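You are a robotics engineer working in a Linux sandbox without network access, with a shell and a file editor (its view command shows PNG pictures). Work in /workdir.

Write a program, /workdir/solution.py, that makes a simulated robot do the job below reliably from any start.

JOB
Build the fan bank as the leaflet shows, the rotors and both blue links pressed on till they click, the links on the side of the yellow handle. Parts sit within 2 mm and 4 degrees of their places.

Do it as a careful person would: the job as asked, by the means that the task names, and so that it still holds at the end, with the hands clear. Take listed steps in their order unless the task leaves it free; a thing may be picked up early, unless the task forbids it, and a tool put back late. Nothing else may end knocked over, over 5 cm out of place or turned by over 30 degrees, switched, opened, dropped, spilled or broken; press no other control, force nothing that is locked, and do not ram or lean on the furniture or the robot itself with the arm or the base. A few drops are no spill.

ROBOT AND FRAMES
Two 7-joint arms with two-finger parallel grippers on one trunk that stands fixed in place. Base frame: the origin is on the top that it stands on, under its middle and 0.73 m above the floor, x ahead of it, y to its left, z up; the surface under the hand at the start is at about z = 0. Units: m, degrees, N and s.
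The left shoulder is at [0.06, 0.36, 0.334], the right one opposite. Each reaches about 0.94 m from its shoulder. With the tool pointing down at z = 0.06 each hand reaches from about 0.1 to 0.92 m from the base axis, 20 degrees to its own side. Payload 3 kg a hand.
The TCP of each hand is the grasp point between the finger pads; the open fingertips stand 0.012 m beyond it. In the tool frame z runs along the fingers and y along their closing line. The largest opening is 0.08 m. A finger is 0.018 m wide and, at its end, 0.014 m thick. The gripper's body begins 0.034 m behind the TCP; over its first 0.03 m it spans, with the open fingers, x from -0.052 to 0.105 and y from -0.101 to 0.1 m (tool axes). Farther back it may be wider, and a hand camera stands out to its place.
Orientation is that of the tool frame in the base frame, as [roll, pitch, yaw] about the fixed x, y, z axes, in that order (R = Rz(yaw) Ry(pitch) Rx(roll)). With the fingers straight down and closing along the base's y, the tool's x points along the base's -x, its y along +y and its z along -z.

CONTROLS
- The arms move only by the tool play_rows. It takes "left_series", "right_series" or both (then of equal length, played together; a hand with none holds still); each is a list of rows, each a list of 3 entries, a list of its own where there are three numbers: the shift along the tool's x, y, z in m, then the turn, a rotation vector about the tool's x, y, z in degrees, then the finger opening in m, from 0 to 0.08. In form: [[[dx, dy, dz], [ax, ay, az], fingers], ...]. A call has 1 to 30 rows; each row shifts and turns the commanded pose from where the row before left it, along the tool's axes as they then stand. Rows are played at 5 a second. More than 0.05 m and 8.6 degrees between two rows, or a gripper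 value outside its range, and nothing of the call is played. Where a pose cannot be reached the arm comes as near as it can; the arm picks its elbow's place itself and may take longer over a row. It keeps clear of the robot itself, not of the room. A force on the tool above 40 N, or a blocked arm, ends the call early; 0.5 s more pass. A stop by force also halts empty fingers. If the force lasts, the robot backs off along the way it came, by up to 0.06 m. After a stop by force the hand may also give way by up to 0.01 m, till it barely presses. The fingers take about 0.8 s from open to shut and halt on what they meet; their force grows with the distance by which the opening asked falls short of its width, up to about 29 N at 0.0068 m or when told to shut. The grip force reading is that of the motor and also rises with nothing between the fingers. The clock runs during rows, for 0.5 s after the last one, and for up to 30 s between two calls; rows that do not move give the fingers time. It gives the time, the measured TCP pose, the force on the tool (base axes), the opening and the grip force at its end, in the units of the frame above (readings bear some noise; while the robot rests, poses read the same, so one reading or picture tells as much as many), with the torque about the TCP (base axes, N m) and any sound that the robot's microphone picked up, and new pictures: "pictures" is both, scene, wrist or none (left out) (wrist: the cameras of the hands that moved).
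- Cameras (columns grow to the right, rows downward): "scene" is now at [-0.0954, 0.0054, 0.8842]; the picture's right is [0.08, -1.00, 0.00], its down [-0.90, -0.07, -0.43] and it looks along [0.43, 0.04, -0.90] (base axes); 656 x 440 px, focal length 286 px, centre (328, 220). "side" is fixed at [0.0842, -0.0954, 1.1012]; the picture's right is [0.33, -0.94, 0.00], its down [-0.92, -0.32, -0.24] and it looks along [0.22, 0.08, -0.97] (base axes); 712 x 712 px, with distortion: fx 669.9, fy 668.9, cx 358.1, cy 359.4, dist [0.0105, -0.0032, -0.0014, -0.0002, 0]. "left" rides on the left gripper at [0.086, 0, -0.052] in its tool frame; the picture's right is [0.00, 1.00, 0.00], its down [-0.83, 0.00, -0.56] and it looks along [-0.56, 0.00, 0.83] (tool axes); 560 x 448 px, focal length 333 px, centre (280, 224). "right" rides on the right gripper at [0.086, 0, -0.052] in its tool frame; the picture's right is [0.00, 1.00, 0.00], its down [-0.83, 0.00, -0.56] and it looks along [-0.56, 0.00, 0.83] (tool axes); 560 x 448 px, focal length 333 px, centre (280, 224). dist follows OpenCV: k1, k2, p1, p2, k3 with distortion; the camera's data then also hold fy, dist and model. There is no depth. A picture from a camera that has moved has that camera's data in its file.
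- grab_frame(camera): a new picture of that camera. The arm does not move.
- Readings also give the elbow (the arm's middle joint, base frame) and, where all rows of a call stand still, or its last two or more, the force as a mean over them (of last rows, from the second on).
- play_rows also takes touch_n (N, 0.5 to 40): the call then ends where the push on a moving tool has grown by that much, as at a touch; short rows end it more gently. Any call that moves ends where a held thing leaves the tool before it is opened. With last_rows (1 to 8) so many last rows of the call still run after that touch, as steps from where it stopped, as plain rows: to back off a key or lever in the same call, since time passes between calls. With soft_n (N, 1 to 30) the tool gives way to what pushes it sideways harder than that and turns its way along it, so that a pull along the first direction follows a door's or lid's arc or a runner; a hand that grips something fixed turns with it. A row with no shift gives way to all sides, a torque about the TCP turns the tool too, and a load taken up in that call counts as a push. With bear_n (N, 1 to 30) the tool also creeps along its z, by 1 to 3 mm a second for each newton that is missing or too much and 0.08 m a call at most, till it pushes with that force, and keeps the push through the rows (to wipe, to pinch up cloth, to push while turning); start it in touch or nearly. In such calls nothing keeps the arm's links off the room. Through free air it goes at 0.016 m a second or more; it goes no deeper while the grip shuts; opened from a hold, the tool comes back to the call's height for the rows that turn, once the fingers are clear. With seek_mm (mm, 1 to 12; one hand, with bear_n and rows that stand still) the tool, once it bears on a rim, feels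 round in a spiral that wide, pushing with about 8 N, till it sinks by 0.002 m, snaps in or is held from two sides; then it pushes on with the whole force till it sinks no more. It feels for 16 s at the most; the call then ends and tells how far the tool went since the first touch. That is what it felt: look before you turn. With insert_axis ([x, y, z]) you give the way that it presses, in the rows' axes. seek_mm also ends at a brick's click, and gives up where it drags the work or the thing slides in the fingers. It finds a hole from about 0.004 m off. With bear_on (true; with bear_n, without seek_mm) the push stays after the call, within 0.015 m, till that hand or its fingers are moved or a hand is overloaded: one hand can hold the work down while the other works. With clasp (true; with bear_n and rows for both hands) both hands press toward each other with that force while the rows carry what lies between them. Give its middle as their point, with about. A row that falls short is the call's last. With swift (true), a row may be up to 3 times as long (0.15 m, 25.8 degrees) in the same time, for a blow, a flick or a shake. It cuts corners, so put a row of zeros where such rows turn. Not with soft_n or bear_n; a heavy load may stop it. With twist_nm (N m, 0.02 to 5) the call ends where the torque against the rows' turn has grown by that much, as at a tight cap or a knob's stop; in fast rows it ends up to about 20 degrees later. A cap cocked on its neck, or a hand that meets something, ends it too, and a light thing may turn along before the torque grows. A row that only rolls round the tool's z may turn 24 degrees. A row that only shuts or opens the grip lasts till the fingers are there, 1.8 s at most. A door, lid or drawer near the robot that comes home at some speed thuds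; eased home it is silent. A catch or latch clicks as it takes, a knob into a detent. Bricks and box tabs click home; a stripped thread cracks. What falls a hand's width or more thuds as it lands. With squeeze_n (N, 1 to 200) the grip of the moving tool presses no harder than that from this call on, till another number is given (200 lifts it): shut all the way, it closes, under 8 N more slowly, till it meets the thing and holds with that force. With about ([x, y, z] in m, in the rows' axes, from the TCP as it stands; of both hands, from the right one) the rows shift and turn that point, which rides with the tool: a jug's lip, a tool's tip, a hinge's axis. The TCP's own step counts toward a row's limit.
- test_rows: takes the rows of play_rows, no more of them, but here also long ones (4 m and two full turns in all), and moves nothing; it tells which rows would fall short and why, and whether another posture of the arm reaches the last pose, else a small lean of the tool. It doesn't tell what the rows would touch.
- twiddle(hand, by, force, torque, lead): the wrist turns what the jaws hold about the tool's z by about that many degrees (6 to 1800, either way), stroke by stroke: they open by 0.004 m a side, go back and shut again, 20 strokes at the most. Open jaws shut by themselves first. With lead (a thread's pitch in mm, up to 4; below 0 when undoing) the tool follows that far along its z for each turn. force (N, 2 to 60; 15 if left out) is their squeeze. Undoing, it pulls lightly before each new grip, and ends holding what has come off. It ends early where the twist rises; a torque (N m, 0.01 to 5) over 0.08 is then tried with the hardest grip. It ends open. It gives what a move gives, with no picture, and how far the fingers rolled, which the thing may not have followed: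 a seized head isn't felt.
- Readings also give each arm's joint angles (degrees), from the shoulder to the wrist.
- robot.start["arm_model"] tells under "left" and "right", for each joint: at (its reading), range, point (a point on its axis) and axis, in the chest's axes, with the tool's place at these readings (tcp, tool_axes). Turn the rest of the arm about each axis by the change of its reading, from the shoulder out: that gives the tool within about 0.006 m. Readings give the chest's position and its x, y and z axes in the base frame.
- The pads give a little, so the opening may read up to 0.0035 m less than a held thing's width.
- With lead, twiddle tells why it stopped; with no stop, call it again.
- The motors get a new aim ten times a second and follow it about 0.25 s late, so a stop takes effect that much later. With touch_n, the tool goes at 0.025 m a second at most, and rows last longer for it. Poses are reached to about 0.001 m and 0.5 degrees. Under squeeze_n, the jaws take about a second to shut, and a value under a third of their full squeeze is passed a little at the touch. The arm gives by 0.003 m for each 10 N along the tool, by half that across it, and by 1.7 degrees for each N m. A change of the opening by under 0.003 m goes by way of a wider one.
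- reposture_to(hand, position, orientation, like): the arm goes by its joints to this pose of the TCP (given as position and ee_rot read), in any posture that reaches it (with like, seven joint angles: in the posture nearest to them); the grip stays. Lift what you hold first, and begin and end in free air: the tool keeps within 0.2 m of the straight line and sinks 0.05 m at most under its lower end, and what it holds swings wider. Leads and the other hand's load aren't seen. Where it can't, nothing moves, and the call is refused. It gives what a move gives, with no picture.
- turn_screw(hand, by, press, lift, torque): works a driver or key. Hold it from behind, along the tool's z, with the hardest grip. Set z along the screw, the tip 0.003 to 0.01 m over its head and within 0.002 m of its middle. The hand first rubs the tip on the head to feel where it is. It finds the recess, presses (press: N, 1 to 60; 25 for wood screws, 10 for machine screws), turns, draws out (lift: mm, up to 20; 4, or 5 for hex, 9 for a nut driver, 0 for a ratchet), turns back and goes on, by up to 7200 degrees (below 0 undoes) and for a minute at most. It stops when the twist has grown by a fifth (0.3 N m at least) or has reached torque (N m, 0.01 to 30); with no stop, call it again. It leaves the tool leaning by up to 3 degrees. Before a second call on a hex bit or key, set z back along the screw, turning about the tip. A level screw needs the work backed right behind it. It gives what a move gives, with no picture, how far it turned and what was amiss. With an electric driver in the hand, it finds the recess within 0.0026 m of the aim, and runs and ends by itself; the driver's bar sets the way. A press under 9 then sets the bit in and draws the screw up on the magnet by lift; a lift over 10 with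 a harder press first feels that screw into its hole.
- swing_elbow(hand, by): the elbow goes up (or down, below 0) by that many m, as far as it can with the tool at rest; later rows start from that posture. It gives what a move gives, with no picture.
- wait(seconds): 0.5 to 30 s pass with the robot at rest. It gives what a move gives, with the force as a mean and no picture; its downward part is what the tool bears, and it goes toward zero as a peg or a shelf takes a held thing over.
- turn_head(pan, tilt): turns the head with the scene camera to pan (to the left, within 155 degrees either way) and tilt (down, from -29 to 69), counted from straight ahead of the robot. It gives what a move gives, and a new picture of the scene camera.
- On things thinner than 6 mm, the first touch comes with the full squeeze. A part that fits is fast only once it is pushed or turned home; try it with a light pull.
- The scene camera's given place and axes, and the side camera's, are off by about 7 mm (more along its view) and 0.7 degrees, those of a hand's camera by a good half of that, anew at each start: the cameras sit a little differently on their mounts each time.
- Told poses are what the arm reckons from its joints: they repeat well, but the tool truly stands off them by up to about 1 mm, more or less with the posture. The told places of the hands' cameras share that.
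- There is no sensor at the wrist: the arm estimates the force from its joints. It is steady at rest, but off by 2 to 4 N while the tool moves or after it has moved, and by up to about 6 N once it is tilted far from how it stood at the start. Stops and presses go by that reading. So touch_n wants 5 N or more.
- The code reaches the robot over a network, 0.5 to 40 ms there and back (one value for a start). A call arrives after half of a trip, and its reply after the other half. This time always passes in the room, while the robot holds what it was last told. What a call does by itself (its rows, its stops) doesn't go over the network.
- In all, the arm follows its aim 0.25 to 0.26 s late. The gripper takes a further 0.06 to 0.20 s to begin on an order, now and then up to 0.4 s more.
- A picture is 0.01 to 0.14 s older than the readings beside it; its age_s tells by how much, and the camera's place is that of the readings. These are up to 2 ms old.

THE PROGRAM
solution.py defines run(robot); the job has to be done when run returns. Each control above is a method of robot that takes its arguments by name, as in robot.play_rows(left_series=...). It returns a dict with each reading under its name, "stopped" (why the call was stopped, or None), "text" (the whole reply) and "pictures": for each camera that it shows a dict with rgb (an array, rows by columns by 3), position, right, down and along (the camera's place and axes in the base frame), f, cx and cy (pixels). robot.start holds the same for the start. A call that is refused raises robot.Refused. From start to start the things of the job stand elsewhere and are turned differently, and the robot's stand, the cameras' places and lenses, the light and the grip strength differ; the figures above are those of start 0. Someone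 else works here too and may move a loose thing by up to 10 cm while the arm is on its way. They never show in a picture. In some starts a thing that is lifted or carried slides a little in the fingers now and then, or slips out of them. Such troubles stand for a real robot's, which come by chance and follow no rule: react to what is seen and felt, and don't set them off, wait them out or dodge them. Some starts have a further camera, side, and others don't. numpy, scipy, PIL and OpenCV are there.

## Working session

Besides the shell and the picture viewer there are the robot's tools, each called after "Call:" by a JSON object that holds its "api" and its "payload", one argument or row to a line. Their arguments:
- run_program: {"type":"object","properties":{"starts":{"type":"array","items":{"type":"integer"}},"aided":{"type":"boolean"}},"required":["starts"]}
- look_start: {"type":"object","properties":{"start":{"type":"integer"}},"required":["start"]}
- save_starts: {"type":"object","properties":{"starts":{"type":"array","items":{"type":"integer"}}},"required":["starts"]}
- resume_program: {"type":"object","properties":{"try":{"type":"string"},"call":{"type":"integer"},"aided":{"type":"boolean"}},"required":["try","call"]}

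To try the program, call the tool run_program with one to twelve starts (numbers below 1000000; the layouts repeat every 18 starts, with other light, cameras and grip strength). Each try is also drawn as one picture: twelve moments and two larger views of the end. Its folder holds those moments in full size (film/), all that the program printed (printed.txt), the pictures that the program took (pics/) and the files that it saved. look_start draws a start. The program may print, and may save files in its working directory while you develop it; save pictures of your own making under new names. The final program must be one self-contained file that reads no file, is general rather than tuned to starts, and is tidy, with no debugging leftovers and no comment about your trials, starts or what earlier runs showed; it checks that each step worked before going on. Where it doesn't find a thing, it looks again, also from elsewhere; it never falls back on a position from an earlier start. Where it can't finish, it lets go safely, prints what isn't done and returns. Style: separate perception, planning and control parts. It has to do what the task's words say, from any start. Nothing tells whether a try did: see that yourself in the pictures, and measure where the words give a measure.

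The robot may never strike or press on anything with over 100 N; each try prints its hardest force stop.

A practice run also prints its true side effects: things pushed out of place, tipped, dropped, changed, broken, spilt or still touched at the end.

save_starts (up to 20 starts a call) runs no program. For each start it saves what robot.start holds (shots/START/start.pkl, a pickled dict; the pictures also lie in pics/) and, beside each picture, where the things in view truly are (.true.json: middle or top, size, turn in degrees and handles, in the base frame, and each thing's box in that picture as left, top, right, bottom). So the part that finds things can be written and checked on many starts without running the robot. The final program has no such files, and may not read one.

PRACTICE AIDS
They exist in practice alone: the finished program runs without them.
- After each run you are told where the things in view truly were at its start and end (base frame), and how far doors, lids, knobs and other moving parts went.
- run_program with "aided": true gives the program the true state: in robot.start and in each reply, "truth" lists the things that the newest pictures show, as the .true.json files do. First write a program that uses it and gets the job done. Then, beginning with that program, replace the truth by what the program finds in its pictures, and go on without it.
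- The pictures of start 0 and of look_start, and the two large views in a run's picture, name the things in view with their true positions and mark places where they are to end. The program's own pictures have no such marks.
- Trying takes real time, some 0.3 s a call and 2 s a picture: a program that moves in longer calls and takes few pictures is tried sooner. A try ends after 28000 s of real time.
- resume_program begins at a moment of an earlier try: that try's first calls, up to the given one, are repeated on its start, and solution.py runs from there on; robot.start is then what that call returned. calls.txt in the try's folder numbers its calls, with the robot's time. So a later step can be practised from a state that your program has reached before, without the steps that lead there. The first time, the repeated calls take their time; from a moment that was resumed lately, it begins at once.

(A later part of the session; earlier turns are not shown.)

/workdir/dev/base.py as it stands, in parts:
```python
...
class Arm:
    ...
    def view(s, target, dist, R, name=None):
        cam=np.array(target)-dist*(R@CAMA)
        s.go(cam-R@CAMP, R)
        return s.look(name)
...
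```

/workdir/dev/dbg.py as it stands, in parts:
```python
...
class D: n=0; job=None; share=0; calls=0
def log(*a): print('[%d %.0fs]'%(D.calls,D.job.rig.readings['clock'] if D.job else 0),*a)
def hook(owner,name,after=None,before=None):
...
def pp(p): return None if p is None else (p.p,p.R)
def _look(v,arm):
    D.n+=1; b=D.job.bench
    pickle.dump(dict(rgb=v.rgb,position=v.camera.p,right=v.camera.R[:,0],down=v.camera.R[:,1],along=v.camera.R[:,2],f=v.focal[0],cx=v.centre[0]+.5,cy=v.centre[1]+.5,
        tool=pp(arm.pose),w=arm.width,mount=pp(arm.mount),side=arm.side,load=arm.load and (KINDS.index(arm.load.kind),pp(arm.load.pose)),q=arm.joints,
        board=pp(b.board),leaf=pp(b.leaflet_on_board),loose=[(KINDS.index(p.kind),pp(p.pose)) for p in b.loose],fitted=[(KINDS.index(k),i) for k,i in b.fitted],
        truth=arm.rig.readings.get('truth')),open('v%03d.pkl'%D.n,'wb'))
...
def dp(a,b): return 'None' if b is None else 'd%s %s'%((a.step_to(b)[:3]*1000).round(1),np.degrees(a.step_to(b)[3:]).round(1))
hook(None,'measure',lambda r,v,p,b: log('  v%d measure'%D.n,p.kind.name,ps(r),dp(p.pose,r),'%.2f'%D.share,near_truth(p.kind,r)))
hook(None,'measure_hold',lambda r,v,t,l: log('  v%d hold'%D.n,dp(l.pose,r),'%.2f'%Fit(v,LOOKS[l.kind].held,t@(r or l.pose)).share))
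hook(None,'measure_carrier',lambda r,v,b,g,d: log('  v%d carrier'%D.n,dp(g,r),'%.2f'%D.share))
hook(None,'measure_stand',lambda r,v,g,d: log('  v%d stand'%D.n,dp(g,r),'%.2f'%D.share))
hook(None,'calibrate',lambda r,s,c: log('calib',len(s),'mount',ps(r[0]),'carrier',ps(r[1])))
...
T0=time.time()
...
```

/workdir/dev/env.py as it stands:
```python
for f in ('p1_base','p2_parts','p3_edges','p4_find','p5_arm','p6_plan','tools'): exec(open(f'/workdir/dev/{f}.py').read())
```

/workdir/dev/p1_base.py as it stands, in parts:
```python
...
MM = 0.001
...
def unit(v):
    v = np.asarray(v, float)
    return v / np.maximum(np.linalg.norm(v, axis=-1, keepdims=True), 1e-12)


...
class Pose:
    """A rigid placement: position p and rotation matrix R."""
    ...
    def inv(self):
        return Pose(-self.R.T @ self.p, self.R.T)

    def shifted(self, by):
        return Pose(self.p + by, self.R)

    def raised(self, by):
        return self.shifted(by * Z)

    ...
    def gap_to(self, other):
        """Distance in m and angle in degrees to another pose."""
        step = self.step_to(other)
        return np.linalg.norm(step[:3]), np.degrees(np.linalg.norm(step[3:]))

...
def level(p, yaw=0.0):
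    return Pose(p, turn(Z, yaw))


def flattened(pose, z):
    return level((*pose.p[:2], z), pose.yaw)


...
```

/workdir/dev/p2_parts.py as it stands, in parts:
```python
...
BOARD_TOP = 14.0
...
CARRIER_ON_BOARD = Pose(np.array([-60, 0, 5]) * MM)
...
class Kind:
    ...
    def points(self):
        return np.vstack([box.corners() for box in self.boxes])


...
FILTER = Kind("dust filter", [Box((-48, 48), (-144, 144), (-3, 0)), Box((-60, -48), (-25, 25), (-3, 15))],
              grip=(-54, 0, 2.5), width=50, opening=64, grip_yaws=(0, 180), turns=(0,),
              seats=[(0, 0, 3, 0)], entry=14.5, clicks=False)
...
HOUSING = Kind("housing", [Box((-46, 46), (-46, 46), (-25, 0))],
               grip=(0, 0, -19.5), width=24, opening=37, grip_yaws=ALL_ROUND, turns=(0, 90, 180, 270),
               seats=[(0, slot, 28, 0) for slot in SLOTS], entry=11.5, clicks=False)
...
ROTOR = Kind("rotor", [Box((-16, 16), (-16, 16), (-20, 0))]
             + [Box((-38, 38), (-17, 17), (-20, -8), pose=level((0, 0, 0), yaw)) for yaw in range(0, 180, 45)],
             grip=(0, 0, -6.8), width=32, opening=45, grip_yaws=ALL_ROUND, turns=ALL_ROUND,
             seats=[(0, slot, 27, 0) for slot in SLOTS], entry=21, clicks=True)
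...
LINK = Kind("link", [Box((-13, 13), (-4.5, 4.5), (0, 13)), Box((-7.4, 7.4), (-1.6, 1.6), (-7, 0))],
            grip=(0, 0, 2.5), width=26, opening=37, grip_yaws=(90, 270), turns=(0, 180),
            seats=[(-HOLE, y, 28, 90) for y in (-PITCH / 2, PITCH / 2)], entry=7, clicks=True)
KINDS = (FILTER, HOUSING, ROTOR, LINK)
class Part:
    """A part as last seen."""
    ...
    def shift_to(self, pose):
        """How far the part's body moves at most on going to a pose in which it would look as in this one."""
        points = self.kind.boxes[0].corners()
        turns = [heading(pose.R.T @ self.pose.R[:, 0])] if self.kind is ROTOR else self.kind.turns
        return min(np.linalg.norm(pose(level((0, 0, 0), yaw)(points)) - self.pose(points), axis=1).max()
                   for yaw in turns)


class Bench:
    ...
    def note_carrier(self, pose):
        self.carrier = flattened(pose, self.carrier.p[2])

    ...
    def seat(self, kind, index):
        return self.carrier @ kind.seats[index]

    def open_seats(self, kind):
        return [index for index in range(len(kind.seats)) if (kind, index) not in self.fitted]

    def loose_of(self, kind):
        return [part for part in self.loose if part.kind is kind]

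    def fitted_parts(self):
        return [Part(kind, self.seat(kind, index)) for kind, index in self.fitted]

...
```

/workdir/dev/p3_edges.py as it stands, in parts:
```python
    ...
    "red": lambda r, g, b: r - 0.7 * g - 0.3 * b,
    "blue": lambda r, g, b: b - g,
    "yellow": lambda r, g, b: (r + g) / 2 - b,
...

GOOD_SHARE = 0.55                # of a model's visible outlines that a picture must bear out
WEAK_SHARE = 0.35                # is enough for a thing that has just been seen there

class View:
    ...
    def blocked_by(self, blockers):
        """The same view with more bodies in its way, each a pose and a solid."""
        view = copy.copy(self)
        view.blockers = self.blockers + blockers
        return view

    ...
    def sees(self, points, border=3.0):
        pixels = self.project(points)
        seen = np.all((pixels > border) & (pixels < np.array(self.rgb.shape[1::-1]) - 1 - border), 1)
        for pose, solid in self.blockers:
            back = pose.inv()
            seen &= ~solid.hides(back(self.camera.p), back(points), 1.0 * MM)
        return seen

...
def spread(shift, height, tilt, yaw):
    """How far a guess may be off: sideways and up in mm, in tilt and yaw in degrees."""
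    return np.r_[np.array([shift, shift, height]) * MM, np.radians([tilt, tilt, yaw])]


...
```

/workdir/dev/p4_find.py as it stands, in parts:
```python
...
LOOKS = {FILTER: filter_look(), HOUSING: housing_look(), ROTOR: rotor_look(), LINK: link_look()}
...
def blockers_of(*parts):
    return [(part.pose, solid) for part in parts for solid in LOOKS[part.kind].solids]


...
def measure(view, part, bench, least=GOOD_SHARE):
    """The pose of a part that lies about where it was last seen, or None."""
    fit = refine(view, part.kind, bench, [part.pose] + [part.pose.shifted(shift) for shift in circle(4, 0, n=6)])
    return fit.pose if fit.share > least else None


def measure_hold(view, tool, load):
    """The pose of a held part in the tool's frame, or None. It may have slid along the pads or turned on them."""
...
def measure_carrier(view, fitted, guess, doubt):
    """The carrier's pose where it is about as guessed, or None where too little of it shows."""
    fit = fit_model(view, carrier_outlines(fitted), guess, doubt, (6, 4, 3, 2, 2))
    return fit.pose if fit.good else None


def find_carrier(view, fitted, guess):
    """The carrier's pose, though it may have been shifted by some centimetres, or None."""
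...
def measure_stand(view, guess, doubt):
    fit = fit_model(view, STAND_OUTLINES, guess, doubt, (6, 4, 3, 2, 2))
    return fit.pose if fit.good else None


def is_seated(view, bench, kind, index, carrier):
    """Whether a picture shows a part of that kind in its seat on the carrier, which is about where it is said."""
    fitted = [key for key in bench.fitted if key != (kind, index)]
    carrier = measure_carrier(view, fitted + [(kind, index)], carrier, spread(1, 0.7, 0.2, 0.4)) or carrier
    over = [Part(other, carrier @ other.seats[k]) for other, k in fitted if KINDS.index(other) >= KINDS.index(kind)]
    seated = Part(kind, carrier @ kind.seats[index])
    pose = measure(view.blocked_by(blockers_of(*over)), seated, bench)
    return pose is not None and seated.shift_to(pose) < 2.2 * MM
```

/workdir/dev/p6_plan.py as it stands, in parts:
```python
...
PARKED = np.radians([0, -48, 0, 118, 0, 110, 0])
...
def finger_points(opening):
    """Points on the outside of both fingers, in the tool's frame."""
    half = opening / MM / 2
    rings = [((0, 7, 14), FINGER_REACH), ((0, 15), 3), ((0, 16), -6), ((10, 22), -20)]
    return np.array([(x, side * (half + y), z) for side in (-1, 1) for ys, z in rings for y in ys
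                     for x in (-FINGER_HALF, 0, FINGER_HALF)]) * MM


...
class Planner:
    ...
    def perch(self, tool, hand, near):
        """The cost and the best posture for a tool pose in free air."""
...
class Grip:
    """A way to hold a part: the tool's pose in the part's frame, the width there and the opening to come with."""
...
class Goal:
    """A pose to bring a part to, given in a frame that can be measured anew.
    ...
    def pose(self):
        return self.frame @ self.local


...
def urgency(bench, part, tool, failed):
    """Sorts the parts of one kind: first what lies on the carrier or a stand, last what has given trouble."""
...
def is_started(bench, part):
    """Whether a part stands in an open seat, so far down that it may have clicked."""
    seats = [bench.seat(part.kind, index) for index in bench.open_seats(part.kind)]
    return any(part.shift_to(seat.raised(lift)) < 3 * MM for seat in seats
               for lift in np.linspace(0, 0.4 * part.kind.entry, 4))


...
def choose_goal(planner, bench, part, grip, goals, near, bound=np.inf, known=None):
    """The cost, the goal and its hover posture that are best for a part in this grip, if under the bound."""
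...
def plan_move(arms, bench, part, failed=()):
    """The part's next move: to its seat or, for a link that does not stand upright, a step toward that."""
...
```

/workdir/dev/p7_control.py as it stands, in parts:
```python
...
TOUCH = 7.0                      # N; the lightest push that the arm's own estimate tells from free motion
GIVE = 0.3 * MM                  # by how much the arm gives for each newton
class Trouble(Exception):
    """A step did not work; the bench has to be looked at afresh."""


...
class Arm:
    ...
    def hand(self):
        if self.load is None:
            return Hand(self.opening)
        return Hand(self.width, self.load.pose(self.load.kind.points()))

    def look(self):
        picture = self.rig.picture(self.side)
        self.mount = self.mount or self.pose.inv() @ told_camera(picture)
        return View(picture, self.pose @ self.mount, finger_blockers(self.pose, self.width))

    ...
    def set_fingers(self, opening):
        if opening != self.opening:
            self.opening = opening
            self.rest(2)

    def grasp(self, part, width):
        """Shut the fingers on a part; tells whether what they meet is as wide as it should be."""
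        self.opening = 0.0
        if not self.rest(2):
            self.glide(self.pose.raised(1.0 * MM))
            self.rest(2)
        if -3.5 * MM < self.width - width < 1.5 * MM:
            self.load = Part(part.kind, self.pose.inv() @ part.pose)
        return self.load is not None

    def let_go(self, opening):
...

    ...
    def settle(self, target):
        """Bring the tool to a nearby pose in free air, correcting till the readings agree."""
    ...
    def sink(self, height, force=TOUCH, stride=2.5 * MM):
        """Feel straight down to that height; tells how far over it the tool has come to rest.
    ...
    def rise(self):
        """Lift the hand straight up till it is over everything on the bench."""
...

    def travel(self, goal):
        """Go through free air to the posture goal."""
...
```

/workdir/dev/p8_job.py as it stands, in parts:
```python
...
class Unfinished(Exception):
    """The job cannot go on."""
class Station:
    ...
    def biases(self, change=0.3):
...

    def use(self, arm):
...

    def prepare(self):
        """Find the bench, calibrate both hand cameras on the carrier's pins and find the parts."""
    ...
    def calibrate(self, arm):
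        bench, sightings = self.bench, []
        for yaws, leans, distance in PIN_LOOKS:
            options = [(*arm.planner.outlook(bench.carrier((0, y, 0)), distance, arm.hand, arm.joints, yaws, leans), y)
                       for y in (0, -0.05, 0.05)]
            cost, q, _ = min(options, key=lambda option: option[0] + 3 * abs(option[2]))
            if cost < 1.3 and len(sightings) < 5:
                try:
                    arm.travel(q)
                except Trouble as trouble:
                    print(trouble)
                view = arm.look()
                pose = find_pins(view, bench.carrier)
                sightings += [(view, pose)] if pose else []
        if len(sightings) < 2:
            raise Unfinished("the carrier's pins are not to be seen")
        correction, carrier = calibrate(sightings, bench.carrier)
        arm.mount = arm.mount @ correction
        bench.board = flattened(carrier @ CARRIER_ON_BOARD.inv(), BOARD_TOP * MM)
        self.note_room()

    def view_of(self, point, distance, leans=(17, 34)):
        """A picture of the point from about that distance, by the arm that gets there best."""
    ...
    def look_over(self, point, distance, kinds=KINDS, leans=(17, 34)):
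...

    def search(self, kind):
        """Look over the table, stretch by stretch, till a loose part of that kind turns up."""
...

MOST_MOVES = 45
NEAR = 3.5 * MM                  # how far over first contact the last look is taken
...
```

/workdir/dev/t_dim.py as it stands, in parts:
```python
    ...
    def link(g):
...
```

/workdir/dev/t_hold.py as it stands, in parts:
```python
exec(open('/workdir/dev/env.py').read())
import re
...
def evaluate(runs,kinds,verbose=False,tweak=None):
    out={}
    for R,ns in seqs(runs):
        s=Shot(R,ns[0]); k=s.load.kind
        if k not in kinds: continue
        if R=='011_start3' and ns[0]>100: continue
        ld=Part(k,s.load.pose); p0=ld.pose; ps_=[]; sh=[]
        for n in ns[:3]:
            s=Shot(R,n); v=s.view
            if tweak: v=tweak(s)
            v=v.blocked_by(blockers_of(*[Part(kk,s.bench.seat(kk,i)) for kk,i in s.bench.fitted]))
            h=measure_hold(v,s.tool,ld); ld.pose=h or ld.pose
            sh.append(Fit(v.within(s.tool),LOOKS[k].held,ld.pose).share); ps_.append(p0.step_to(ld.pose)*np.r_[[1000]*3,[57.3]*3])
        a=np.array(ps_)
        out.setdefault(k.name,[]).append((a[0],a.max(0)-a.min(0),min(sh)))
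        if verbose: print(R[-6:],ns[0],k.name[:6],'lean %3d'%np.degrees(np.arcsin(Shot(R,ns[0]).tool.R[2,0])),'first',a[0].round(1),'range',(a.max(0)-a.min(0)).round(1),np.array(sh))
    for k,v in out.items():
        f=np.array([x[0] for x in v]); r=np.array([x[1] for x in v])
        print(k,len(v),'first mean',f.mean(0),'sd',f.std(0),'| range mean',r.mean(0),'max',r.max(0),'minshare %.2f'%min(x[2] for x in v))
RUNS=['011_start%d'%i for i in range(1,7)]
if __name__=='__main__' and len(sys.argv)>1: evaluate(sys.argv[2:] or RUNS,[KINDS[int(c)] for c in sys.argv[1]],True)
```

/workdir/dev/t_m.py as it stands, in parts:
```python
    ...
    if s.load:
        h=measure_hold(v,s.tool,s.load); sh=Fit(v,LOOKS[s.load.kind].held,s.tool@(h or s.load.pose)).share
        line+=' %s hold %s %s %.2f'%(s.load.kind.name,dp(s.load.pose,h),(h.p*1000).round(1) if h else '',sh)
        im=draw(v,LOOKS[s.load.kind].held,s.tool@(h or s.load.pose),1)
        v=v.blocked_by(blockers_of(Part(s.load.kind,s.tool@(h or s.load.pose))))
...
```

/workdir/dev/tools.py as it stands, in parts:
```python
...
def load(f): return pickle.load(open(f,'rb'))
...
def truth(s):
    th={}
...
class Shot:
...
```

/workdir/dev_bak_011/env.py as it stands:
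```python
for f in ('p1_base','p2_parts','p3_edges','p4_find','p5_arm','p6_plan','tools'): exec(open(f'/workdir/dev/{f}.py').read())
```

View /workdir/v/a.png

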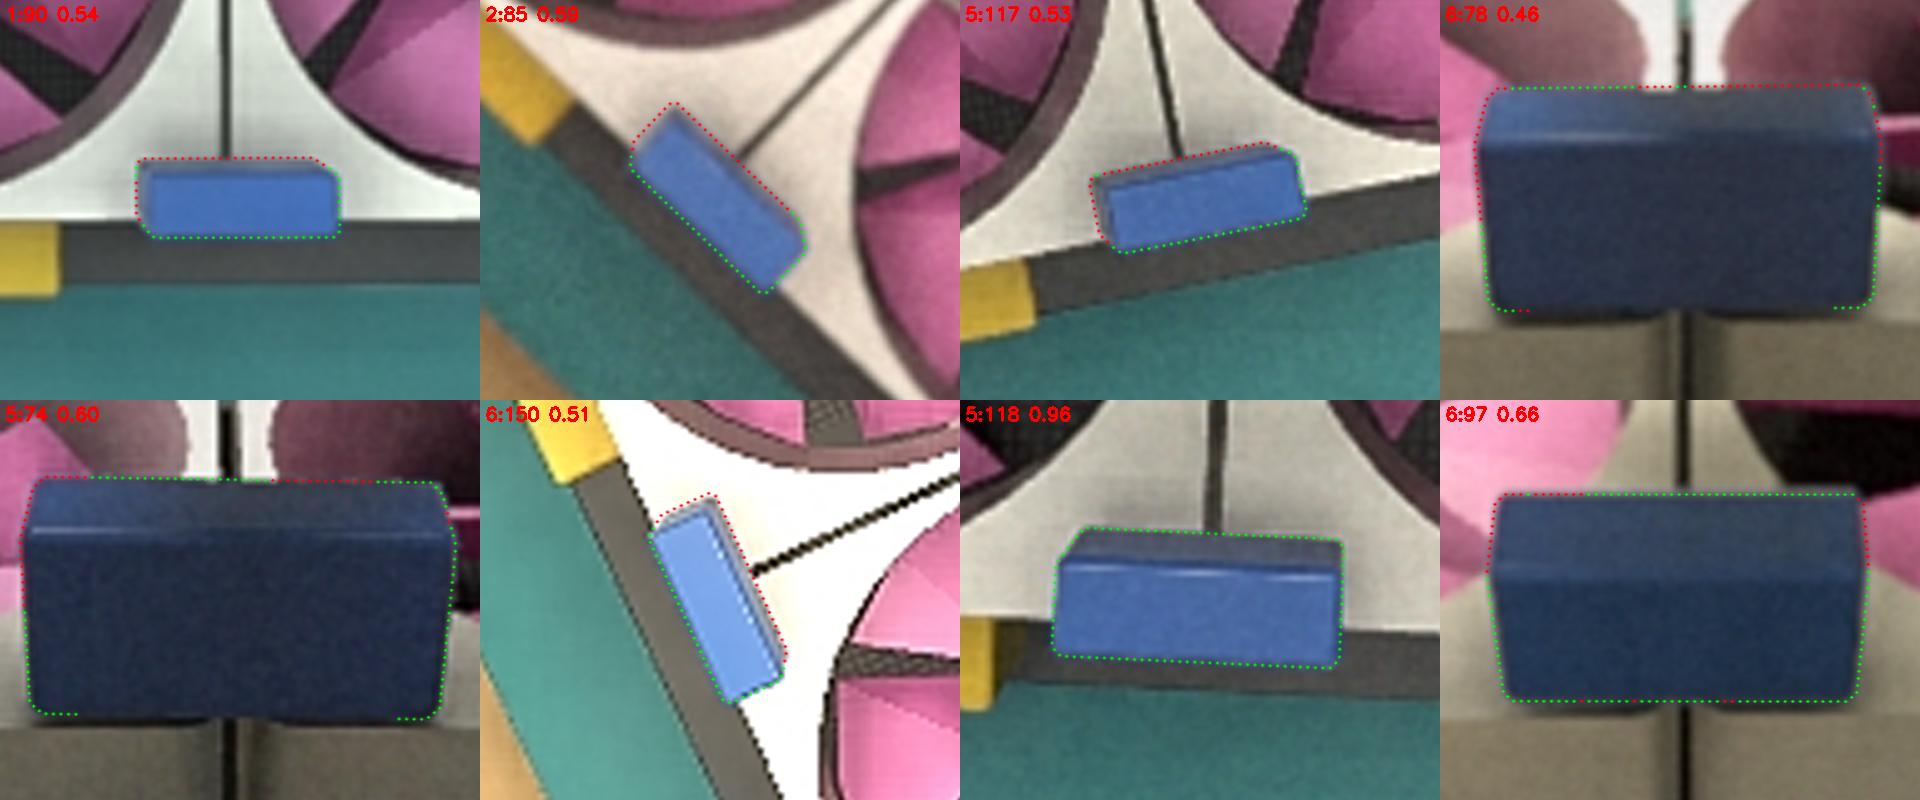

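```bash
cd /workdir && sed -i 's/"blue": lambda r, g, b: b - g,/"blue": lambda r, g, b: b - np.maximum(r, g),/' dev/p3_edges.py && cat > dev/t_x.py <<'E'
exec(open('/workdir/dev/env.py').read())
import re
_r=refine
class D: pass
def refine(*a): D.f=f=_r(*a); return f
pos={};neg={}
for R in ['011_start%d'%i for i in (1,2,4,5,6)]:
    last=None
    for l in open('/workdir/runs/%s/printed.txt'%R):
        m=re.search(r' v(\d+) ',l)
        if m: last=int(m.group(1))
        m=re.search(r'SEATED (.*) (\d)',l)
        if m:
            k=[k for k in KINDS if k.name==m.group(1)][0]
            s=Shot(R,last); i=int(m.group(2)); is_seated(s.view,s.bench,k,i,s.bench.carrier); pos.setdefault(k.name,[]).append(D.f.share)
            if 'NOT' in l: continue
            nk=KINDS[min(KINDS.index(k)+1,3)]
            for kk in {k,nk}:
              for j in s.bench.open_seats(kk):
                if (kk,j)!=(k,i) and s.view.sees(s.bench.seat(kk,j).p[None])[0] and (kk is not ROTOR or (HOUSING,j) in s.bench.fitted+[(k,i)]):
                    is_seated(s.view,s.bench,kk,j,s.bench.carrier); neg.setdefault(kk.name,[]).append(D.f.share)
for k in pos: print(k,'pos',np.sort(pos[k])[:10],'neg',np.sort(neg.get(k,[0]))[::-1][:8])
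E
python dev/t_x.py
```

```text
dust filter pos [0.67 0.72 0.72 0.73 0.74] neg [0]
housing pos [0.75 0.81 0.81 0.81 0.83 0.84 0.85 0.85 0.86 0.87] neg [0.36 0.29 0.27 0.26 0.25 0.19 0.18 0.17]
rotor pos [0.59 0.79 0.84 0.86 0.87 0.87 0.88 0.89 0.89 0.89] neg [0.33 0.3  0.22 0.21 0.2  0.2  0.19 0.19]
link pos [0.54 0.54 0.56 0.6  0.65 0.71 0.72 0.74 0.75 0.77] neg [0.4  0.32 0.3  0.26 0.25 0.2  0.19 0.18]
```

```bash
cd /workdir && cat > dev/t_x2.py <<'E'
exec(open('/workdir/dev/env.py').read())
import re
_r=refine
class D: pass
def refine(*a): D.f=f=_r(*a); return f
out=[]
for R in ['011_start%d'%i for i in (1,2,4,5,6)]:
    for l in open('/workdir/runs/%s/printed.txt'%R):
        m=re.search(r' v(\d+) measure link \[(.*?)\].*?\] (\d\.\d\d) ',l)
        if m and float(m.group(2).split()[2])<40:
            s=Shot(R,int(m.group(1))); p0=np.array(m.group(2).split(),float)*MM
            p=min(s.bench.loose_of(LINK),key=lambda p:np.linalg.norm(p.pose.p-p0)); measure(s.view,p,s.bench)
            out.append([float(m.group(3)),D.f.share,*((D.f.pose.p-p0)*1000)])
o=np.array(out); print(len(o),o.mean(0),o.std(0),o.min(0),o.max(0))
E
python dev/t_x2.py
```

```text
67 [ 0.86  0.86 -0.02  0.01  0.01] [0.06 0.06 0.05 0.04 0.04] [ 0.66  0.67 -0.18 -0.06 -0.06] [0.95 0.96 0.17 0.14 0.1 ]
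```

```bash
cd /workdir && cat > dev/t_x.py <<'E'
exec(open('/workdir/dev/env.py').read())
for R in ['011_start%d'%i for i in range(1,7)]:
    st=int(R[-1]); T0=truth(st); seen=set()
    if st==1: print([t['name'] for t in T0])
    for f in sorted(glob.glob('/workdir/runs/%s/v*.pkl'%R))[:75]:
        d=load(f); 
        for t in d['truth'] or []:
            c=np.array(t['centre']); same=[u for u in T0 if u['name']==t['name']]
            if not same: continue
            dist=min(np.linalg.norm(c-u['centre']) for u in same)
            car=np.linalg.norm((c-Pose(*d['board'])((-0.06,0,0)))[:2]*[1,0.4])<0.06
            if dist>0.008 and not d['load'] and not (car and 'carrier' not in t['name']):
                key=(t['name'],tuple((c*100).round()))
                if key not in seen: seen.add(key); print(R,f[-8:-4],t['name'],c,'%.0f'%(dist*1000))
E
python dev/t_x.py | head -60
```

```text
['dust filter', 'fan housing', 'fan housing', 'fan housing', 'pink rotor', 'pink rotor', 'pink rotor', 'blue link', 'blue link', 'fan leaflet', 'teal work board', 'fan carrier']
011_start2 v058 pink rotor [ 0.28 -0.41  0.02] 48
011_start2 v071 blue link [ 0.42 -0.31  0.03] 84
011_start4 v063 blue link [ 0.47 -0.25  0.02] 54
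011_start4 v063 blue link [ 0.46 -0.36  0.03] 71
011_start5 v062 blue link [ 0.38 -0.4   0.02] 115
011_start5 v068 blue link [ 0.47 -0.36  0.03] 76
011_start6 v047 pink rotor [ 0.28 -0.39  0.02] 51
011_start6 v066 blue link [ 0.31 -0.4   0.02] 140
011_start6 v072 blue link [ 0.46 -0.36  0.03] 214
```

```bash
cd /workdir && python - <<'E'
def sub(f,a,b,n=1):
    s=open('dev/'+f).read(); assert s.count(a)>=1,(f,a); 
    if n==1: assert s.count(a)==1,(f,a,s.count(a))
    open('dev/'+f,'w').write(s.replace(a,b))
sub('p3_edges.py','''GOOD_SHARE = 0.55                # of a model's visible outlines that a picture must bear out
WEAK_SHARE = 0.35                # is enough for a thing that has just been seen there''',
'''# The share of a model's visible outlines that a picture must bear out: to find the thing, to confirm it where
# it was put, and to follow it where it has just been seen.
GOOD_SHARE, FAIR_SHARE, WEAK_SHARE = 0.55, 0.45, 0.33''')
sub('p4_find.py','seated, bench)\n','seated, bench, FAIR_SHARE)\n')
sub('p7_control.py','''    def grasp(self, part, width):
        """Shut the fingers on a part; tells whether what they meet is as wide as it should be."""''','''    def grasp(self, part, grip):
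        """Shut the fingers on a part, which centres it; tells whether what they meet is as wide as it should be."""''')
sub('p7_control.py','''        if -3.5 * MM < self.width - width < 1.5 * MM:
            self.load = Part(part.kind, self.pose.inv() @ part.pose)
''','''        if -3.5 * MM < self.width - grip.width < 1.5 * MM:
            hold = self.pose.inv() @ part.pose
            self.load = Part(part.kind, hold.shifted(-hold(grip.tool.p)[1] * Y))
''')
sub('p8_job.py','''        bench.board = flattened(carrier @ CARRIER_ON_BOARD.inv(), BOARD_TOP * MM)
''','''        bench.note_carrier(carrier)
        bench.board = bench.carrier @ CARRIER_ON_BOARD.inv()
''')
s=open('dev/p8_job.py').read()
s=s[:s.index('MOST_MOVES = 45')]+'''MOST_MOVES, MOST_TROUBLES = 50, 20
NEAR = 3.5 * MM                  # how far over first contact the last look is taken
WIDE_DOUBT, NARROW_DOUBT = spread(3, 1, 0.3, 0.7), spread(0.6, 0.4, 0.1, 0.2)

# How far a loaded hand draws back toward its camera's side and rises, in m, for each look for the carrier.
STEPS_BACK = ((0.1, 0.02), (0.0, 0.12), (0.12, 0.12), (-0.08, 0.1))

# The place along the carrier and the distance, in m, for each look at the fitted parts.
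CHECK_LOOKS = ((0, 0.22), (-0.06, 0.17), (0.06, 0.17))


class Job(Station):
    """Fits the parts in the leaflet's order, one move at a time."""

    def __init__(self, robot):
        super().__init__(robot)
        self.failed = []             # tool poses at which a grip did not work

    def work(self):
        self.prepare()
        troubles = 0
        for _ in range(MOST_MOVES):
            kind = next((kind for kind in KINDS if self.bench.open_seats(kind)), None)
            if kind is None and self.inspect():
                return
            try:
                if kind:
                    self.move(self.next_part(kind))
            except Trouble as trouble:
                print(trouble)
                troubles += 1
                if troubles == MOST_TROUBLES:
                    break
                self.recover(trouble.place)
        raise Unfinished("too many moves went wrong")

    def next_part(self, kind):
        """The loose part of that kind to go on with. A link is seen from near first, to tell how it lies."""
        bench = self.bench
        if not bench.loose_of(kind):
            self.search(kind)
        part = min(bench.loose_of(kind), key=lambda part: urgency(bench, part, self.arm.pose, self.failed))
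        if kind is LINK:
            self.look_over(part.pose.p, 0.15, [LINK], leans=(34, 25, 17))
            near = [link for link in bench.loose_of(LINK) if link.pose.gap_to(part.pose)[0] < 0.04]
            if not near:
                raise Trouble("the link is not where it was seen", part.pose.p)
            part = min(near, key=lambda link: link.pose.gap_to(part.pose)[0])
        return part

    def move(self, part):
        """Take a part and bring it to its goal or, failing that, back to where it lay."""
        plan = self.approach(part)
        self.take(part, plan.grip)
        if part.kind.clicks and is_started(self.bench, part):
            goal = min(plan.goals, key=lambda goal: goal.pose.gap_to(part.pose)[1])
            self.press(goal.pose @ plan.grip.tool, part.kind)
            return self.release(goal, plan.grip)
        back = [Goal("spot", part.pose, Pose(), 0.0)]
        for goals in (plan.goals, plan.goals, plan.goals, back, back):
            if goals is back:
                self.failed.append(part.pose @ plan.grip.tool)
            try:
                goal = self.put(goals, plan.grip)
            except Trouble as trouble:
                if self.arm.load is None:
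                    raise
                print(trouble)
            else:
                return self.release(goal, plan.grip)
        raise Trouble(f"the {part.kind.name} has nowhere to go")

    def approach(self, part):
        """Hover over a part, planning anew while it is found to lie otherwise than thought."""
        for _ in range(4):
            plan = plan_move(self.biases(), self.bench, part, self.failed)
            if plan.arm is None:
                self.failed.append(part.pose)
                raise Trouble(f"there is no way to take the {part.kind.name}", part.pose.p)
            arm = self.use(plan.arm)
            arm.set_fingers(plan.grip.opening)
            arm.travel(plan.posture)
            if self.remeasure(part, GOOD_SHARE) < 5 * MM:
                return plan
        raise Trouble(f"the {part.kind.name} does not keep its place")

    def remeasure(self, part, least):
        """Bring a part's pose up to date; tells by how much it has changed."""
        pose = measure(self.arm.look(), part, self.bench, least)
        if pose is None:
            self.bench.loose.remove(part)
            self.failed.append(self.arm.pose)
            raise Trouble(f"the {part.kind.name} is not where it was seen", part.pose.p)
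        change, part.pose = part.shift_to(pose), pose
        return change

    def take(self, part, grip):
        arm = self.arm
        low = part.pose @ grip.tool
        over = part.pose(part.kind.points())[:, 2].max() - low(finger_points(grip.opening))[:, 2].min() + NEAR
        arm.settle(arm.hand.hover(low))
        blocked = arm.sink(low.p[2] + over, stride=5 * MM) > 2 * MM
        if not blocked:
            if self.remeasure(part, WEAK_SHARE) > 5 * MM:
                raise Trouble(f"the {part.kind.name} has moved")
            low = part.pose @ grip.tool
            arm.settle(low.raised(over))
            blocked = arm.sink(low.p[2]) > 2 * MM
        if blocked or not arm.grasp(part, grip):
            self.failed.append(low)
            arm.set_fingers(grip.opening)
            raise Trouble(f"the fingers did not get hold of the {part.kind.name}")
        self.bench.loose.remove(part)

    def put(self, goals, grip):
        """Bring the load to the best of the goals and set it down there; gives that goal."""
        arm, load = self.arm, self.arm.load
        goal = self.carry(goals, grip)
        low = goal.pose @ load.pose.inv()
        arm.settle(arm.hand.hover(low))
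        if goal.place != "spot":
            over = goal.entry + NEAR
            if arm.sink(low.p[2] + over, stride=5 * MM) > 2 * MM:
                raise Trouble(f"something is in the way of the {load.kind.name}")
            self.sight(goal, NARROW_DOUBT)
            low = goal.pose @ load.pose.inv()
            arm.settle(low.raised(over))
        if goal.place == "seat":
            self.press(low, load.kind)
        elif arm.sink(low.p[2] - 5 * MM) > 8 * MM and goal.place == "stand":
            raise Trouble("the link did not go into the stand")
        return goal

    def carry(self, goals, grip):
        """Lift the load, choose a goal for it as it is held, hover over that goal and measure it."""
        arm, bench = self.arm, self.bench
        arm.rise()
        self.look_past_load()
        for goal in goals:
            if goal.place == "seat":
                goal.frame = bench.carrier
        held = Grip(arm.load.pose.inv(), grip.width, grip.opening, 0.0)
        _, goal, q = choose_goal(arm.planner, bench, arm.load, held, goals, arm.joints)
        if goal is None:
            raise Trouble(f"there is no way to set the {arm.load.kind.name} down")
        arm.travel(q)
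        if not self.sight(goal, WIDE_DOUBT) and goal.place == "seat":
            planned, goal.frame = goal.frame, self.seek_carrier()
            if planned.gap_to(goal.frame)[0] > 8 * MM:
                raise Trouble("the carrier has moved")
            arm.travel(q)
        return goal

    def look_past_load(self):
        """Measure how the load is held; gives the same picture, with the load as a thing in the way."""
        arm, load = self.arm, self.arm.load
        view = arm.look()
        hold = measure_hold(view.blocked_by(blockers_of(*self.bench.fitted_parts())), arm.pose, load)
        load.pose = hold or load.pose
        return view.blocked_by(blockers_of(Part(load.kind, arm.pose @ load.pose)))

    def sight(self, goal, doubt):
        """Measure the load and its goal in one picture; tells whether the goal was seen."""
        view, frame = self.look_past_load(), None
        if goal.place == "seat":
            frame = measure_carrier(view, self.bench.fitted, goal.frame, doubt)
            self.bench.note_carrier(frame or goal.frame)
        elif goal.place == "stand":
            frame = measure_stand(view, goal.frame, doubt)
        goal.frame = frame or goal.frame
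        return frame is not None

    def seek_carrier(self):
        """Draw the hand back till the carrier shows beside its load; gives the carrier's pose."""
        arm, bench, hover = self.arm, self.bench, self.arm.pose
        for back, up in STEPS_BACK:
            tool = hover.shifted(back * unit(hover.R[:, 0] * [1, 1, 0]) + up * Z)
            _, q = arm.planner.perch(tool, arm.hand, arm.joints)
            if q is not None:
                arm.travel(q)
                carrier = find_carrier(self.look_past_load(), bench.fitted, bench.carrier)
                if carrier:
                    bench.note_carrier(carrier)
                    return carrier
        raise Trouble("the carrier is not to be seen")

    def press(self, low, kind):
        """Push the load down to the tool pose low, harder each time, till it is home."""
        arm, clicks = self.arm, self.rig.clicks
        for force in (TOUCH, 14.0, 22.0):
            arm.sink(low.p[2] - 3 * MM - GIVE * force, force)
            left = arm.height - low.p[2]
            if self.rig.clicks > clicks if kind.clicks else left < 1.5 * MM:
                return
            if left > 0.6 * kind.entry:
                break
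        if left > 1.0 * MM:
            raise Trouble(f"the {kind.name} stopped {left / MM:.0f} mm over its seat")

    def release(self, goal, grip):
        """Let the load go, rise and see whether it stays at its goal."""
        arm, bench = self.arm, self.bench
        part = Part(arm.load.kind, arm.pose @ arm.load.pose)
        key = part.kind, goal.index
        arm.let_go(grip.opening)
        arm.rise()
        if goal.place != "seat":
            bench.loose.append(part)
        elif is_seated(arm.look(), bench, *key, goal.frame) or not self.unconfirmed([key]):
            bench.fitted.append(key)
            bench.loose = [other for other in bench.loose if bench.open_seats(other.kind)]
        else:
            bench.loose.append(part)
            raise Trouble(f"the {part.kind.name} does not sit right", part.pose.p)

    def unconfirmed(self, keys):
        """Those of the seats in which no part is seen to sit, after looks from up to three places."""
        bench = self.bench
        for y, distance in CHECK_LOOKS:
            if keys:
                view = self.view_of(bench.carrier((0, y, 0.028)), distance, leans=(34, 17))
                carrier = find_carrier(view, bench.fitted, bench.carrier) or bench.carrier
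                bench.note_carrier(carrier)
                keys = [key for key in keys if not is_seated(view, bench, *key, carrier)]
        return keys

    def inspect(self):
        """See from above whether all is still in its seat; what is not counts as loose again."""
        bench = self.bench
        doubtful = self.unconfirmed([key for key in bench.fitted if key[0] is not FILTER])
        if doubtful:
            bench.fitted = [key for key in bench.fitted if key not in doubtful]
            self.look_over(bench.carrier.p, 0.3)
        return not doubtful

    def recover(self, place):
        """Empty the hand gently, lift it and look at the stretch of table where the trouble was."""
        place = self.arm.pose.p if place is None else place
        self.empty_hand()
        self.look_over(place * [1, 1, 0], 0.3)

    def empty_hand(self):
        arm = self.arm
        with contextlib.suppress(Trouble):
            if arm.load:
                arm.sink(0.0, stride=5 * MM)
        arm.let_go(min(arm.opening or arm.width + 0.01, 0.08))
        arm.rise()

    def finish(self):
        """Leave both hands empty and parked, and tell what is not done."""
        if self.bench:
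            self.empty_hand()
            with contextlib.suppress(Trouble):
                self.arm.travel(PARKED)
        for kind in KINDS:
            missing = len(self.bench.open_seats(kind) if self.bench else kind.seats)
            if missing:
                print(f"Not done: {missing} of {len(kind.seats)} {kind.name} not fitted.")


def run(robot):
    job = Job(robot)
    try:
        job.work()
        print("The fan bank is built.")
    except (Unfinished, Trouble) as reason:
        print(f"Stopping: {reason}.")
    job.finish()
'''
open('dev/p8_job.py','w').write(s)
sub('p7_control.py','''    """A step did not work; the bench has to be looked at afresh."""
''','''    """A step did not work; the bench has to be looked at afresh, at the given place or else under the hand."""

    def __init__(self, what, place=None):
        super().__init__(what)
        self.place = place
''')
sub('dbg.py',"def log(*a): print('[%d %.0fs]'%(D.calls,D.job.rig.readings['clock'] if D.job else 0),*a)",
"""LOG=open('log.txt','w'); _print=print
def log(*a): _print('[%d %.0fs]'%(D.calls,D.job.rig.readings['clock'] if D.job else 0),*a,file=LOG,flush=True)
def print(*a): _print('[%d]'%D.calls,*a); _print(*a,file=LOG,flush=True)""")
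sub('dbg.py',"board=pp(b.board),","board=pp(b.board),carrier=pp(b.carrier),")
sub('dbg.py',"lambda r,v,p,b: log('  v%d measure'","lambda r,v,p,b,*a: log('  v%d measure'")
sub('dbg.py',"t@(r or l.pose)).share","t@(r or l.pose)@LOOKS[l.kind].pivot).share")
sub('dbg.py',"hook(None,'measure_stand'","hook(None,'find_carrier',lambda r,v,b,g: log('  v%d FIND carrier'%D.n,dp(g,r),'%.2f'%D.share))\nhook(None,'measure_stand'")
sub('t_m.py',"s.tool@(h or s.load.pose)).share","s.tool@(h or s.load.pose)@LOOKS[s.load.kind].pivot).share")
sub('t_m.py',"held,s.tool@(h or s.load.pose),1)","held,s.tool@(h or s.load.pose)@LOOKS[s.load.kind].pivot,1)")
sub('t_hold.py',"held,ld.pose).share","held,ld.pose@LOOKS[k].pivot).share")
E
./build.sh p8_job dbg && cat > dev/t_x.py <<'E'
exec(open('/workdir/dev/t_hold.py').read())
evaluate(RUNS,KINDS)
import random
for R,n in (('011_start6',17),('011_start6',22),('011_start6',150),('011_start1',90),('011_start1',13),('011_start1',26),('011_start1',33),('011_start5',75),('011_start3',23)):
    s=Shot(R,n); b=s.bench; v=s.view
    if s.load: v=v.blocked_by(blockers_of(Part(s.load.kind,s.tool@s.load.pose)))
    ref=find_carrier(v,b.fitted,b.carrier); line='%s %d fitted %d ref %s'%(R,n,len(b.fitted),dp(b.carrier,ref))
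    for off in ((6,3,1),(-20,30,5),(50,-60,-15)):
        t0=time.time(); r=find_carrier(v,b.fitted,b.carrier@level((off[0]*MM,off[1]*MM,0),off[2])); line+=' | %s %.1fs'%('None' if r is None else '%.1f'%(r.gap_to(ref or b.carrier)[0]*1000),time.time()-t0)
    print(line)
E
time python dev/t_x.py
```

```text
dust filter 7 first mean [ 0.58 -0.1  -1.11 -0.09 -0.08 -0.14] sd [0.3  0.3  0.57 0.29 0.94 0.35] | range mean [0.64 0.1  1.07 0.12 1.13 0.1 ] max [0.97 0.19 2.65 0.24 2.82 0.2 ] minshare 0.67
housing 17 first mean [ 0.01 -0.    0.15  0.05  0.07  0.08] sd [0.25 0.3  0.26 0.19 0.1  0.37] | range mean [0.1  0.08 0.15 0.16 0.13 0.56] max [0.47 0.64 1.23 1.54 0.44 4.58] minshare 0.66
rotor 15 first mean [-0.14 -0.03 -0.   -0.02  0.05  0.04] sd [0.28 0.3  0.21 0.33 0.21 0.13] | range mean [0.15 0.08 0.18 0.22 0.3  0.07] max [0.23 0.24 0.51 0.61 0.94 0.27] minshare 0.69
link 35 first mean [-0.54 -0.04  0.46  0.06 -0.35 -0.01] sd [ 1.76  0.14  1.65  0.33 10.77  0.28] | range mean [0.63 0.1  0.7  0.21 2.09 0.19] max [ 4.74  0.8   9.64  0.96 34.95  0.65] minshare 0.58
011_start6 17 fitted 0 ref d[-0.3 -0.2 -0.1] [0.1 0.  0.1] | 0.0 0.0s | 0.0 3.2s | 0.0 2.9s
011_start6 22 fitted 0 ref d[-0.1 -0.1  0.2] [ 0.1 -0.3  0. ] | 0.0 0.0s | 0.0 3.0s | 0.0 2.7s
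011_start6 150 fitted 9 ref d[-1.5 -0.2 -0. ] [-0.1 -0.1 -0.3] | 0.0 4.6s | 0.0 4.6s | 0.0 4.7s
011_start1 90 fitted 9 ref d[ 0.2  0.8 -0.1] [0.1 0.  0.1] | 0.0 0.1s | 0.0 4.9s | 0.0 4.8s
011_start1 13 fitted 0 ref d[-0.3 -0.1  0.4] [-0.   0.1  0. ] | 0.0 0.0s | 0.0 2.8s | 0.0 2.9s
011_start1 26 fitted 2 ref None | None 1.7s | None 1.5s | None 1.8s
011_start1 33 fitted 3 ref None | None 0.7s | None 0.7s | None 0.7s
011_start5 75 fitted 7 ref d[ 0.3 -0.4 -0.4] [-0.1  0.   0. ] | 0.0 0.1s | 0.0 4.7s | 0.0 4.4s
011_start3 23 fitted 0 ref None | None 2.9s | None 2.9s | None 3.0s
real	1m33.017s
user	1m31.737s
sys	0m1.291s
```

```bash
cd /workdir && cat dev/t_plan.py
```

```text
for f in ('p1_base','p2_parts','p3_edges','p5_arm','p6_plan','tools'): exec(open(f'/workdir/dev/{f}.py').read())
class A:
    def __init__(s,side,pl): s.side,s.planner,s.joints=side,pl,PARKED
def setup(s):
    d=load(f'/workdir/shots/{s}/start.pkl'); T=truth(s); chest=Pose(d['chest position'],np.array(d['chest axes']).T)
    C={k:Chain(d['arm_model'][k],chest) for k in ('left','right')}
    B=[t for t in T if 'board' in t['name']][0]['centre']; L=[t for t in T if 'leaflet' in t['name']][0]['centre']
    bench=Bench(level([B[0],B[1],0.014]),level([L[0]-0.095-B[0],L[1]-B[1],0]))
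    for t in T:
        c=np.array(t['centre'])
        if 'housing' in t['name']: bench.loose.append(Part(HOUSING,level([c[0],c[1],0.039],t['yaw'])))
        if 'rotor' in t['name']: bench.loose.append(Part(ROTOR,level(c+[0,0,0.010],t['yaw'])))
        if 'filter' in t['name']: P=level([c[0],c[1],0.026],t['yaw']+90); bench.loose.append(Part(FILTER,P@Pose([0.006,0,0])))
        if 'link' in t['name']:
            if t['tilt']: c[2]-=0.0005
            P=Pose(c,turn(Z,t['yaw'])@turn(X,t['tilt'])); bench.loose.append(Part(LINK,P@Pose([0,0,-0.003])))
    arms=[A('left',Planner(C['left'],C['right'])),A('right',Planner(C['right'],C['left']))]
    for a in arms: a.planner.set_room(bench.large_things())
    return bench,arms
if __name__=='__main__':
  for s in map(int,sys.argv[1:]):
    bench,arms=setup(s); line='%2d'%s; t0=time.time(); act=None
    for kind in KINDS:
        line+=' '+kind.name.split()[-1][0].upper()+':'
        for it in range(8):
            if not bench.open_seats(kind): break
            part=bench.loose_of(kind)[0]; m=plan_move({a:0.3*(a is not act) for a in arms},bench,part)
            if not m.arm: line+=' NONE'; bench.loose.remove(part); bench.fitted[kind,bench.open_seats(kind)[0]]=Part(kind,bench.seat(kind,bench.open_seats(kind)[0])); continue
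            act=m.arm; c,g,q=choose_goal(m.arm.planner,bench,part,m.grip,m.goals,m.posture)
            tool=part.pose@m.grip.tool; lean=np.degrees(np.arcsin(tool.R[2,0]))
            line+=' %s%.1f'%(m.arm.side[0],m.cost)+('/%d'%round(lean) if abs(lean)>1 else '')+('*' if abs(m.posture[4])>1.8 else '')+{'seat':'','stand':'>st','spot':'>SPOT'}[g.place]
            if g.place=='seat': bench.loose.remove(part); bench.fitted[kind,g.index]=Part(kind,g.pose)
            else: part.pose=g.pose if g.place=='spot' else g.frame
    print(line,'%.0fs'%(time.time()-t0),flush=True)
```

```bash
cd /workdir && python dev/t_hold.py 03 | awk '{print}' | cut -c1-150 | python -c "
import sys,re,numpy as np
for l in sys.stdin:
    m=re.search(r'first \[(.*?)\] range \[(.*?)\]',l)
    if m and 'link' in l:
        a=np.abs(np.array(m.group(1).split()+m.group(2).split(),float))
        if a[[0,1,2,6,7,8]].max()<1.2 and a.max()<4: continue
    print(l,end='')
"
```

```text
start1 16 dust f lean  10 first [ 0.7 -0.  -0.8  0.2  0.   0. ] range [0.9 0.2 1.5 0.2 1.6 0.2] [0.95 0.78 0.94]
start2 16 dust f lean  10 first [ 1.   0.  -1.2  0.1 -0.5 -0. ] range [1.  0.2 2.7 0.2 2.8 0.2] [0.96 0.86 0.97]
start2 68 link lean -31 first [-0.1 -0.  -0.3 -0.  -0.9  0. ] range [4.7 0.  4.4 0.1 2.2 0.1] [0.71 0.91 0.92]
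start3 16 dust f lean  -9 first [-0.  -0.8 -1.2 -0.8  1.8 -1. ] range [0.1 0.2 0.5 0.1 0.5 0.1] [0.78 0.8  0.67]
start3 71 dust f lean  11 first [ 0.6 -0.2 -0.4 -0.1 -0.1  0.2] range [0.7 0.  1.4 0.2 1.  0. ] [0.8  0.8  0.94]
start4 17 dust f lean   9 first [ 0.5  0.1 -0.8 -0.   0.1 -0.1] range [0.6 0.  0.2 0.  0.2 0. ] [0.97 0.83 0.95]
start5 17 dust f lean  10 first [ 0.7  0.1 -1.  -0.  -0.2 -0.1] range [0.4 0.1 1.  0.1 1.2 0.1] [0.97 0.89 0.97]
start5 79 link lean  15 first [ -1.1   0.    9.3   0.3 -34.7  -0.2] range [ 1.7  0.   9.6  0.3 35.   0. ] [0.7  0.58]
start5 107 link lean  45 first [-0.3 -0.1  0.8 -0.  -4.1 -0. ] range [0.7 0.  0.8 0.4 2.  0.1] [0.86 0.9  0.9 ]
start6 16 dust f lean  11 first [ 0.6  0.2 -2.4  0.1 -1.7 -0.2] range [0.8 0.  0.2 0.  0.5 0. ] [0.96 0.83 0.96]
start6 88 link lean  45 first [-10.3  -0.    1.5  -0.1  51.6   0. ] range [4.4 0.  1.7 0.  7.4 0.1] [0.68 0.71 0.61]
start6 130 link lean  44 first [ 0.3 -0.2  0.5  0.1 -7.5 -0.1] range [0. 0. 0. 0. 0. 0.] [0.84]
start6 140 link lean  44 first [-2.3 -0.2  2.6  0.2 -6.7 -0.1] range [1.  0.1 0.1 0.7 3.4 0.5] [0.77 0.63 0.83]
dust filter 7 first mean [ 0.58 -0.1  -1.11 -0.09 -0.08 -0.14] sd [0.3  0.3  0.57 0.29 0.94 0.35] | range mean [0.64 0.1  1.07 0.12 1.13 0.1 ] max [0.
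link 35 first mean [-0.54 -0.04  0.46  0.06 -0.35 -0.01] sd [ 1.76  0.14  1.65  0.33 10.77  0.28] | range mean [0.63 0.1  0.7  0.21 2.09 0.19] max [ 4
```

```bash
cd /workdir && sed -i 's/bench.fitted\[kind,bench.open_seats(kind)\[0\]\]=Part(kind,bench.seat(kind,bench.open_seats(kind)\[0\]))/bench.fitted.append((kind,bench.open_seats(kind)[0]))/; s/bench.fitted\[kind,g.index\]=Part(kind,g.pose)/bench.fitted.append((kind,g.index))/' dev/t_plan.py && (timeout 550 python dev/t_plan.py 0 1 2 3 4 5 6 7 8 > /tmp/a.txt & timeout 550 python dev/t_plan.py 9 10 11 12 13 14 15 16 17 > /tmp/b.txt; wait; cat /tmp/a.txt /tmp/b.txt)
```

```text
 0 F: l0.9/10 H: r1.8/-10 r0.9/-10 r0.5 R: l0.8 l1.2/-10 l0.7 L: l1.2/45>st l0.8/10 l2.5>SPOT l0.9/45>st r0.8 15s
 1 F: l1.1/10 H: l1.6/20 r2.8/20 r0.6 R: l2.8/28 r2.5/28 r0.7/10 L: l3.0/-10 r5.1/-15>SPOT l1.7/45>st l1.1/-10 21s
 2 F: l1.0/10 H: r1.7/20 r1.5/20 r0.5 R: l1.4/-10 l3.8/-20 l0.9/-10 L: r5.3/28 l3.9/-32>st l0.8/10 16s
 3 F: r2.0/-10 H: r0.6 l1.6/20 l0.6 R: l0.5 l1.2/-10 l0.7 L: l1.2/45>st l0.8/10 l2.7>SPOT l0.9/45>st r0.8 14s
 4 F: l0.9/10 H: l1.0/10 r1.1 r0.5 R: l1.4/-10 r2.0/28 r0.5 L: l2.3/-32>st l0.9 r2.6/45>st r0.6/10 15s
 5 F: l0.9/10 H: l0.5 r1.9/20 r0.5 R: l1.4/-10 r2.0/28 r0.5 L: r3.7/15>SPOT l1.6/45>st r2.1/20 r3.7/15>SPOT l1.6/45>st r0.9/10 27s
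 6 F: l0.9/10 H: l1.2/20 r1.9/20 r0.5 R: l1.4/-10 r2.0/28 r0.5 L: l5.6/15>SPOT l0.9/45>st r1.8/20 r3.6/15>SPOT l1.4/45>st r0.9/10 27s
 7 F: l0.9/10 H: r1.0 l1.4/20 l0.6/10 R: l0.4 l1.0/-10 r0.8 L: l3.2>SPOT l1.0/45>st l0.7/10 l2.5>SPOT l1.0/45>st l0.8/10 23s
 8 F: r1.9/-10 H: r0.7 r1.1/-10 r0.8/-10 R: l0.7 l1.0/-10 r0.8 L: l5.2>SPOT l0.9/45>st l0.7/10 l2.0/-32>st l0.8/10 17s
 9 F: l0.9/10 H: r1.2 r1.4/-10 r0.6 R: l0.8 l1.2/-10 l0.7 L: l2.7>SPOT l0.9/45>st l0.8/10 r3.4/-32>st r0.6/10 18s
10 F: l1.0/10 H: l1.4/20 r1.2/10 r0.5 R: l1.4/-10 l3.8/-20 l0.9/-10 L: l2.0/45*>st l0.8/10 r1.9 16s
11 F: l0.9/10 H: r1.3 r1.0/-10 l0.7 R: l0.5 l1.2/-10 l0.7 L: r1.9/10 l2.2/45*>st r0.8 11s
12 F: l0.9/10 H: r1.3/-10 l2.6/28 l0.8/10 R: l0.4 l0.7 l1.0/10 L: l2.4>SPOT l0.9/45>st l0.7/10 l2.7/-20 19s
13 F: l0.9/10 H: r1.3/-10 l1.5/20 l0.8/10 R: l0.4 l0.7 l1.0/10 L: l1.8/10 l1.9/20 13s
14 F: l0.9/10 H: l0.5 r2.7/20 r0.6/10 R: l1.4/-10 r2.0/28 r0.5 L: r2.6/45>st l1.0 r3.4>SPOT l1.4/45>st r0.9/10 18s
15 F: l0.9/10 H: r1.1 r2.5/28 r0.5 R: l0.8 l1.2/-10 l0.7 L: r3.0/45>st r0.6/10 r2.5/45>st r0.6/10 12s
16 F: l0.9/10 H: r0.9 r1.4/-10 r0.5 R: l0.8 l1.2/-10 l0.7 L: r1.7 l4.8/15>SPOT l0.9/45>st r0.8 16s
17 F: l0.9/10 H: l0.7/10 r2.7/28 r0.6 R: l1.4/-10 r2.0/28 r0.5 L: r3.8/15>SPOT l1.4/45>st r1.7/20 l2.5/45>st r0.9/10 21s
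```

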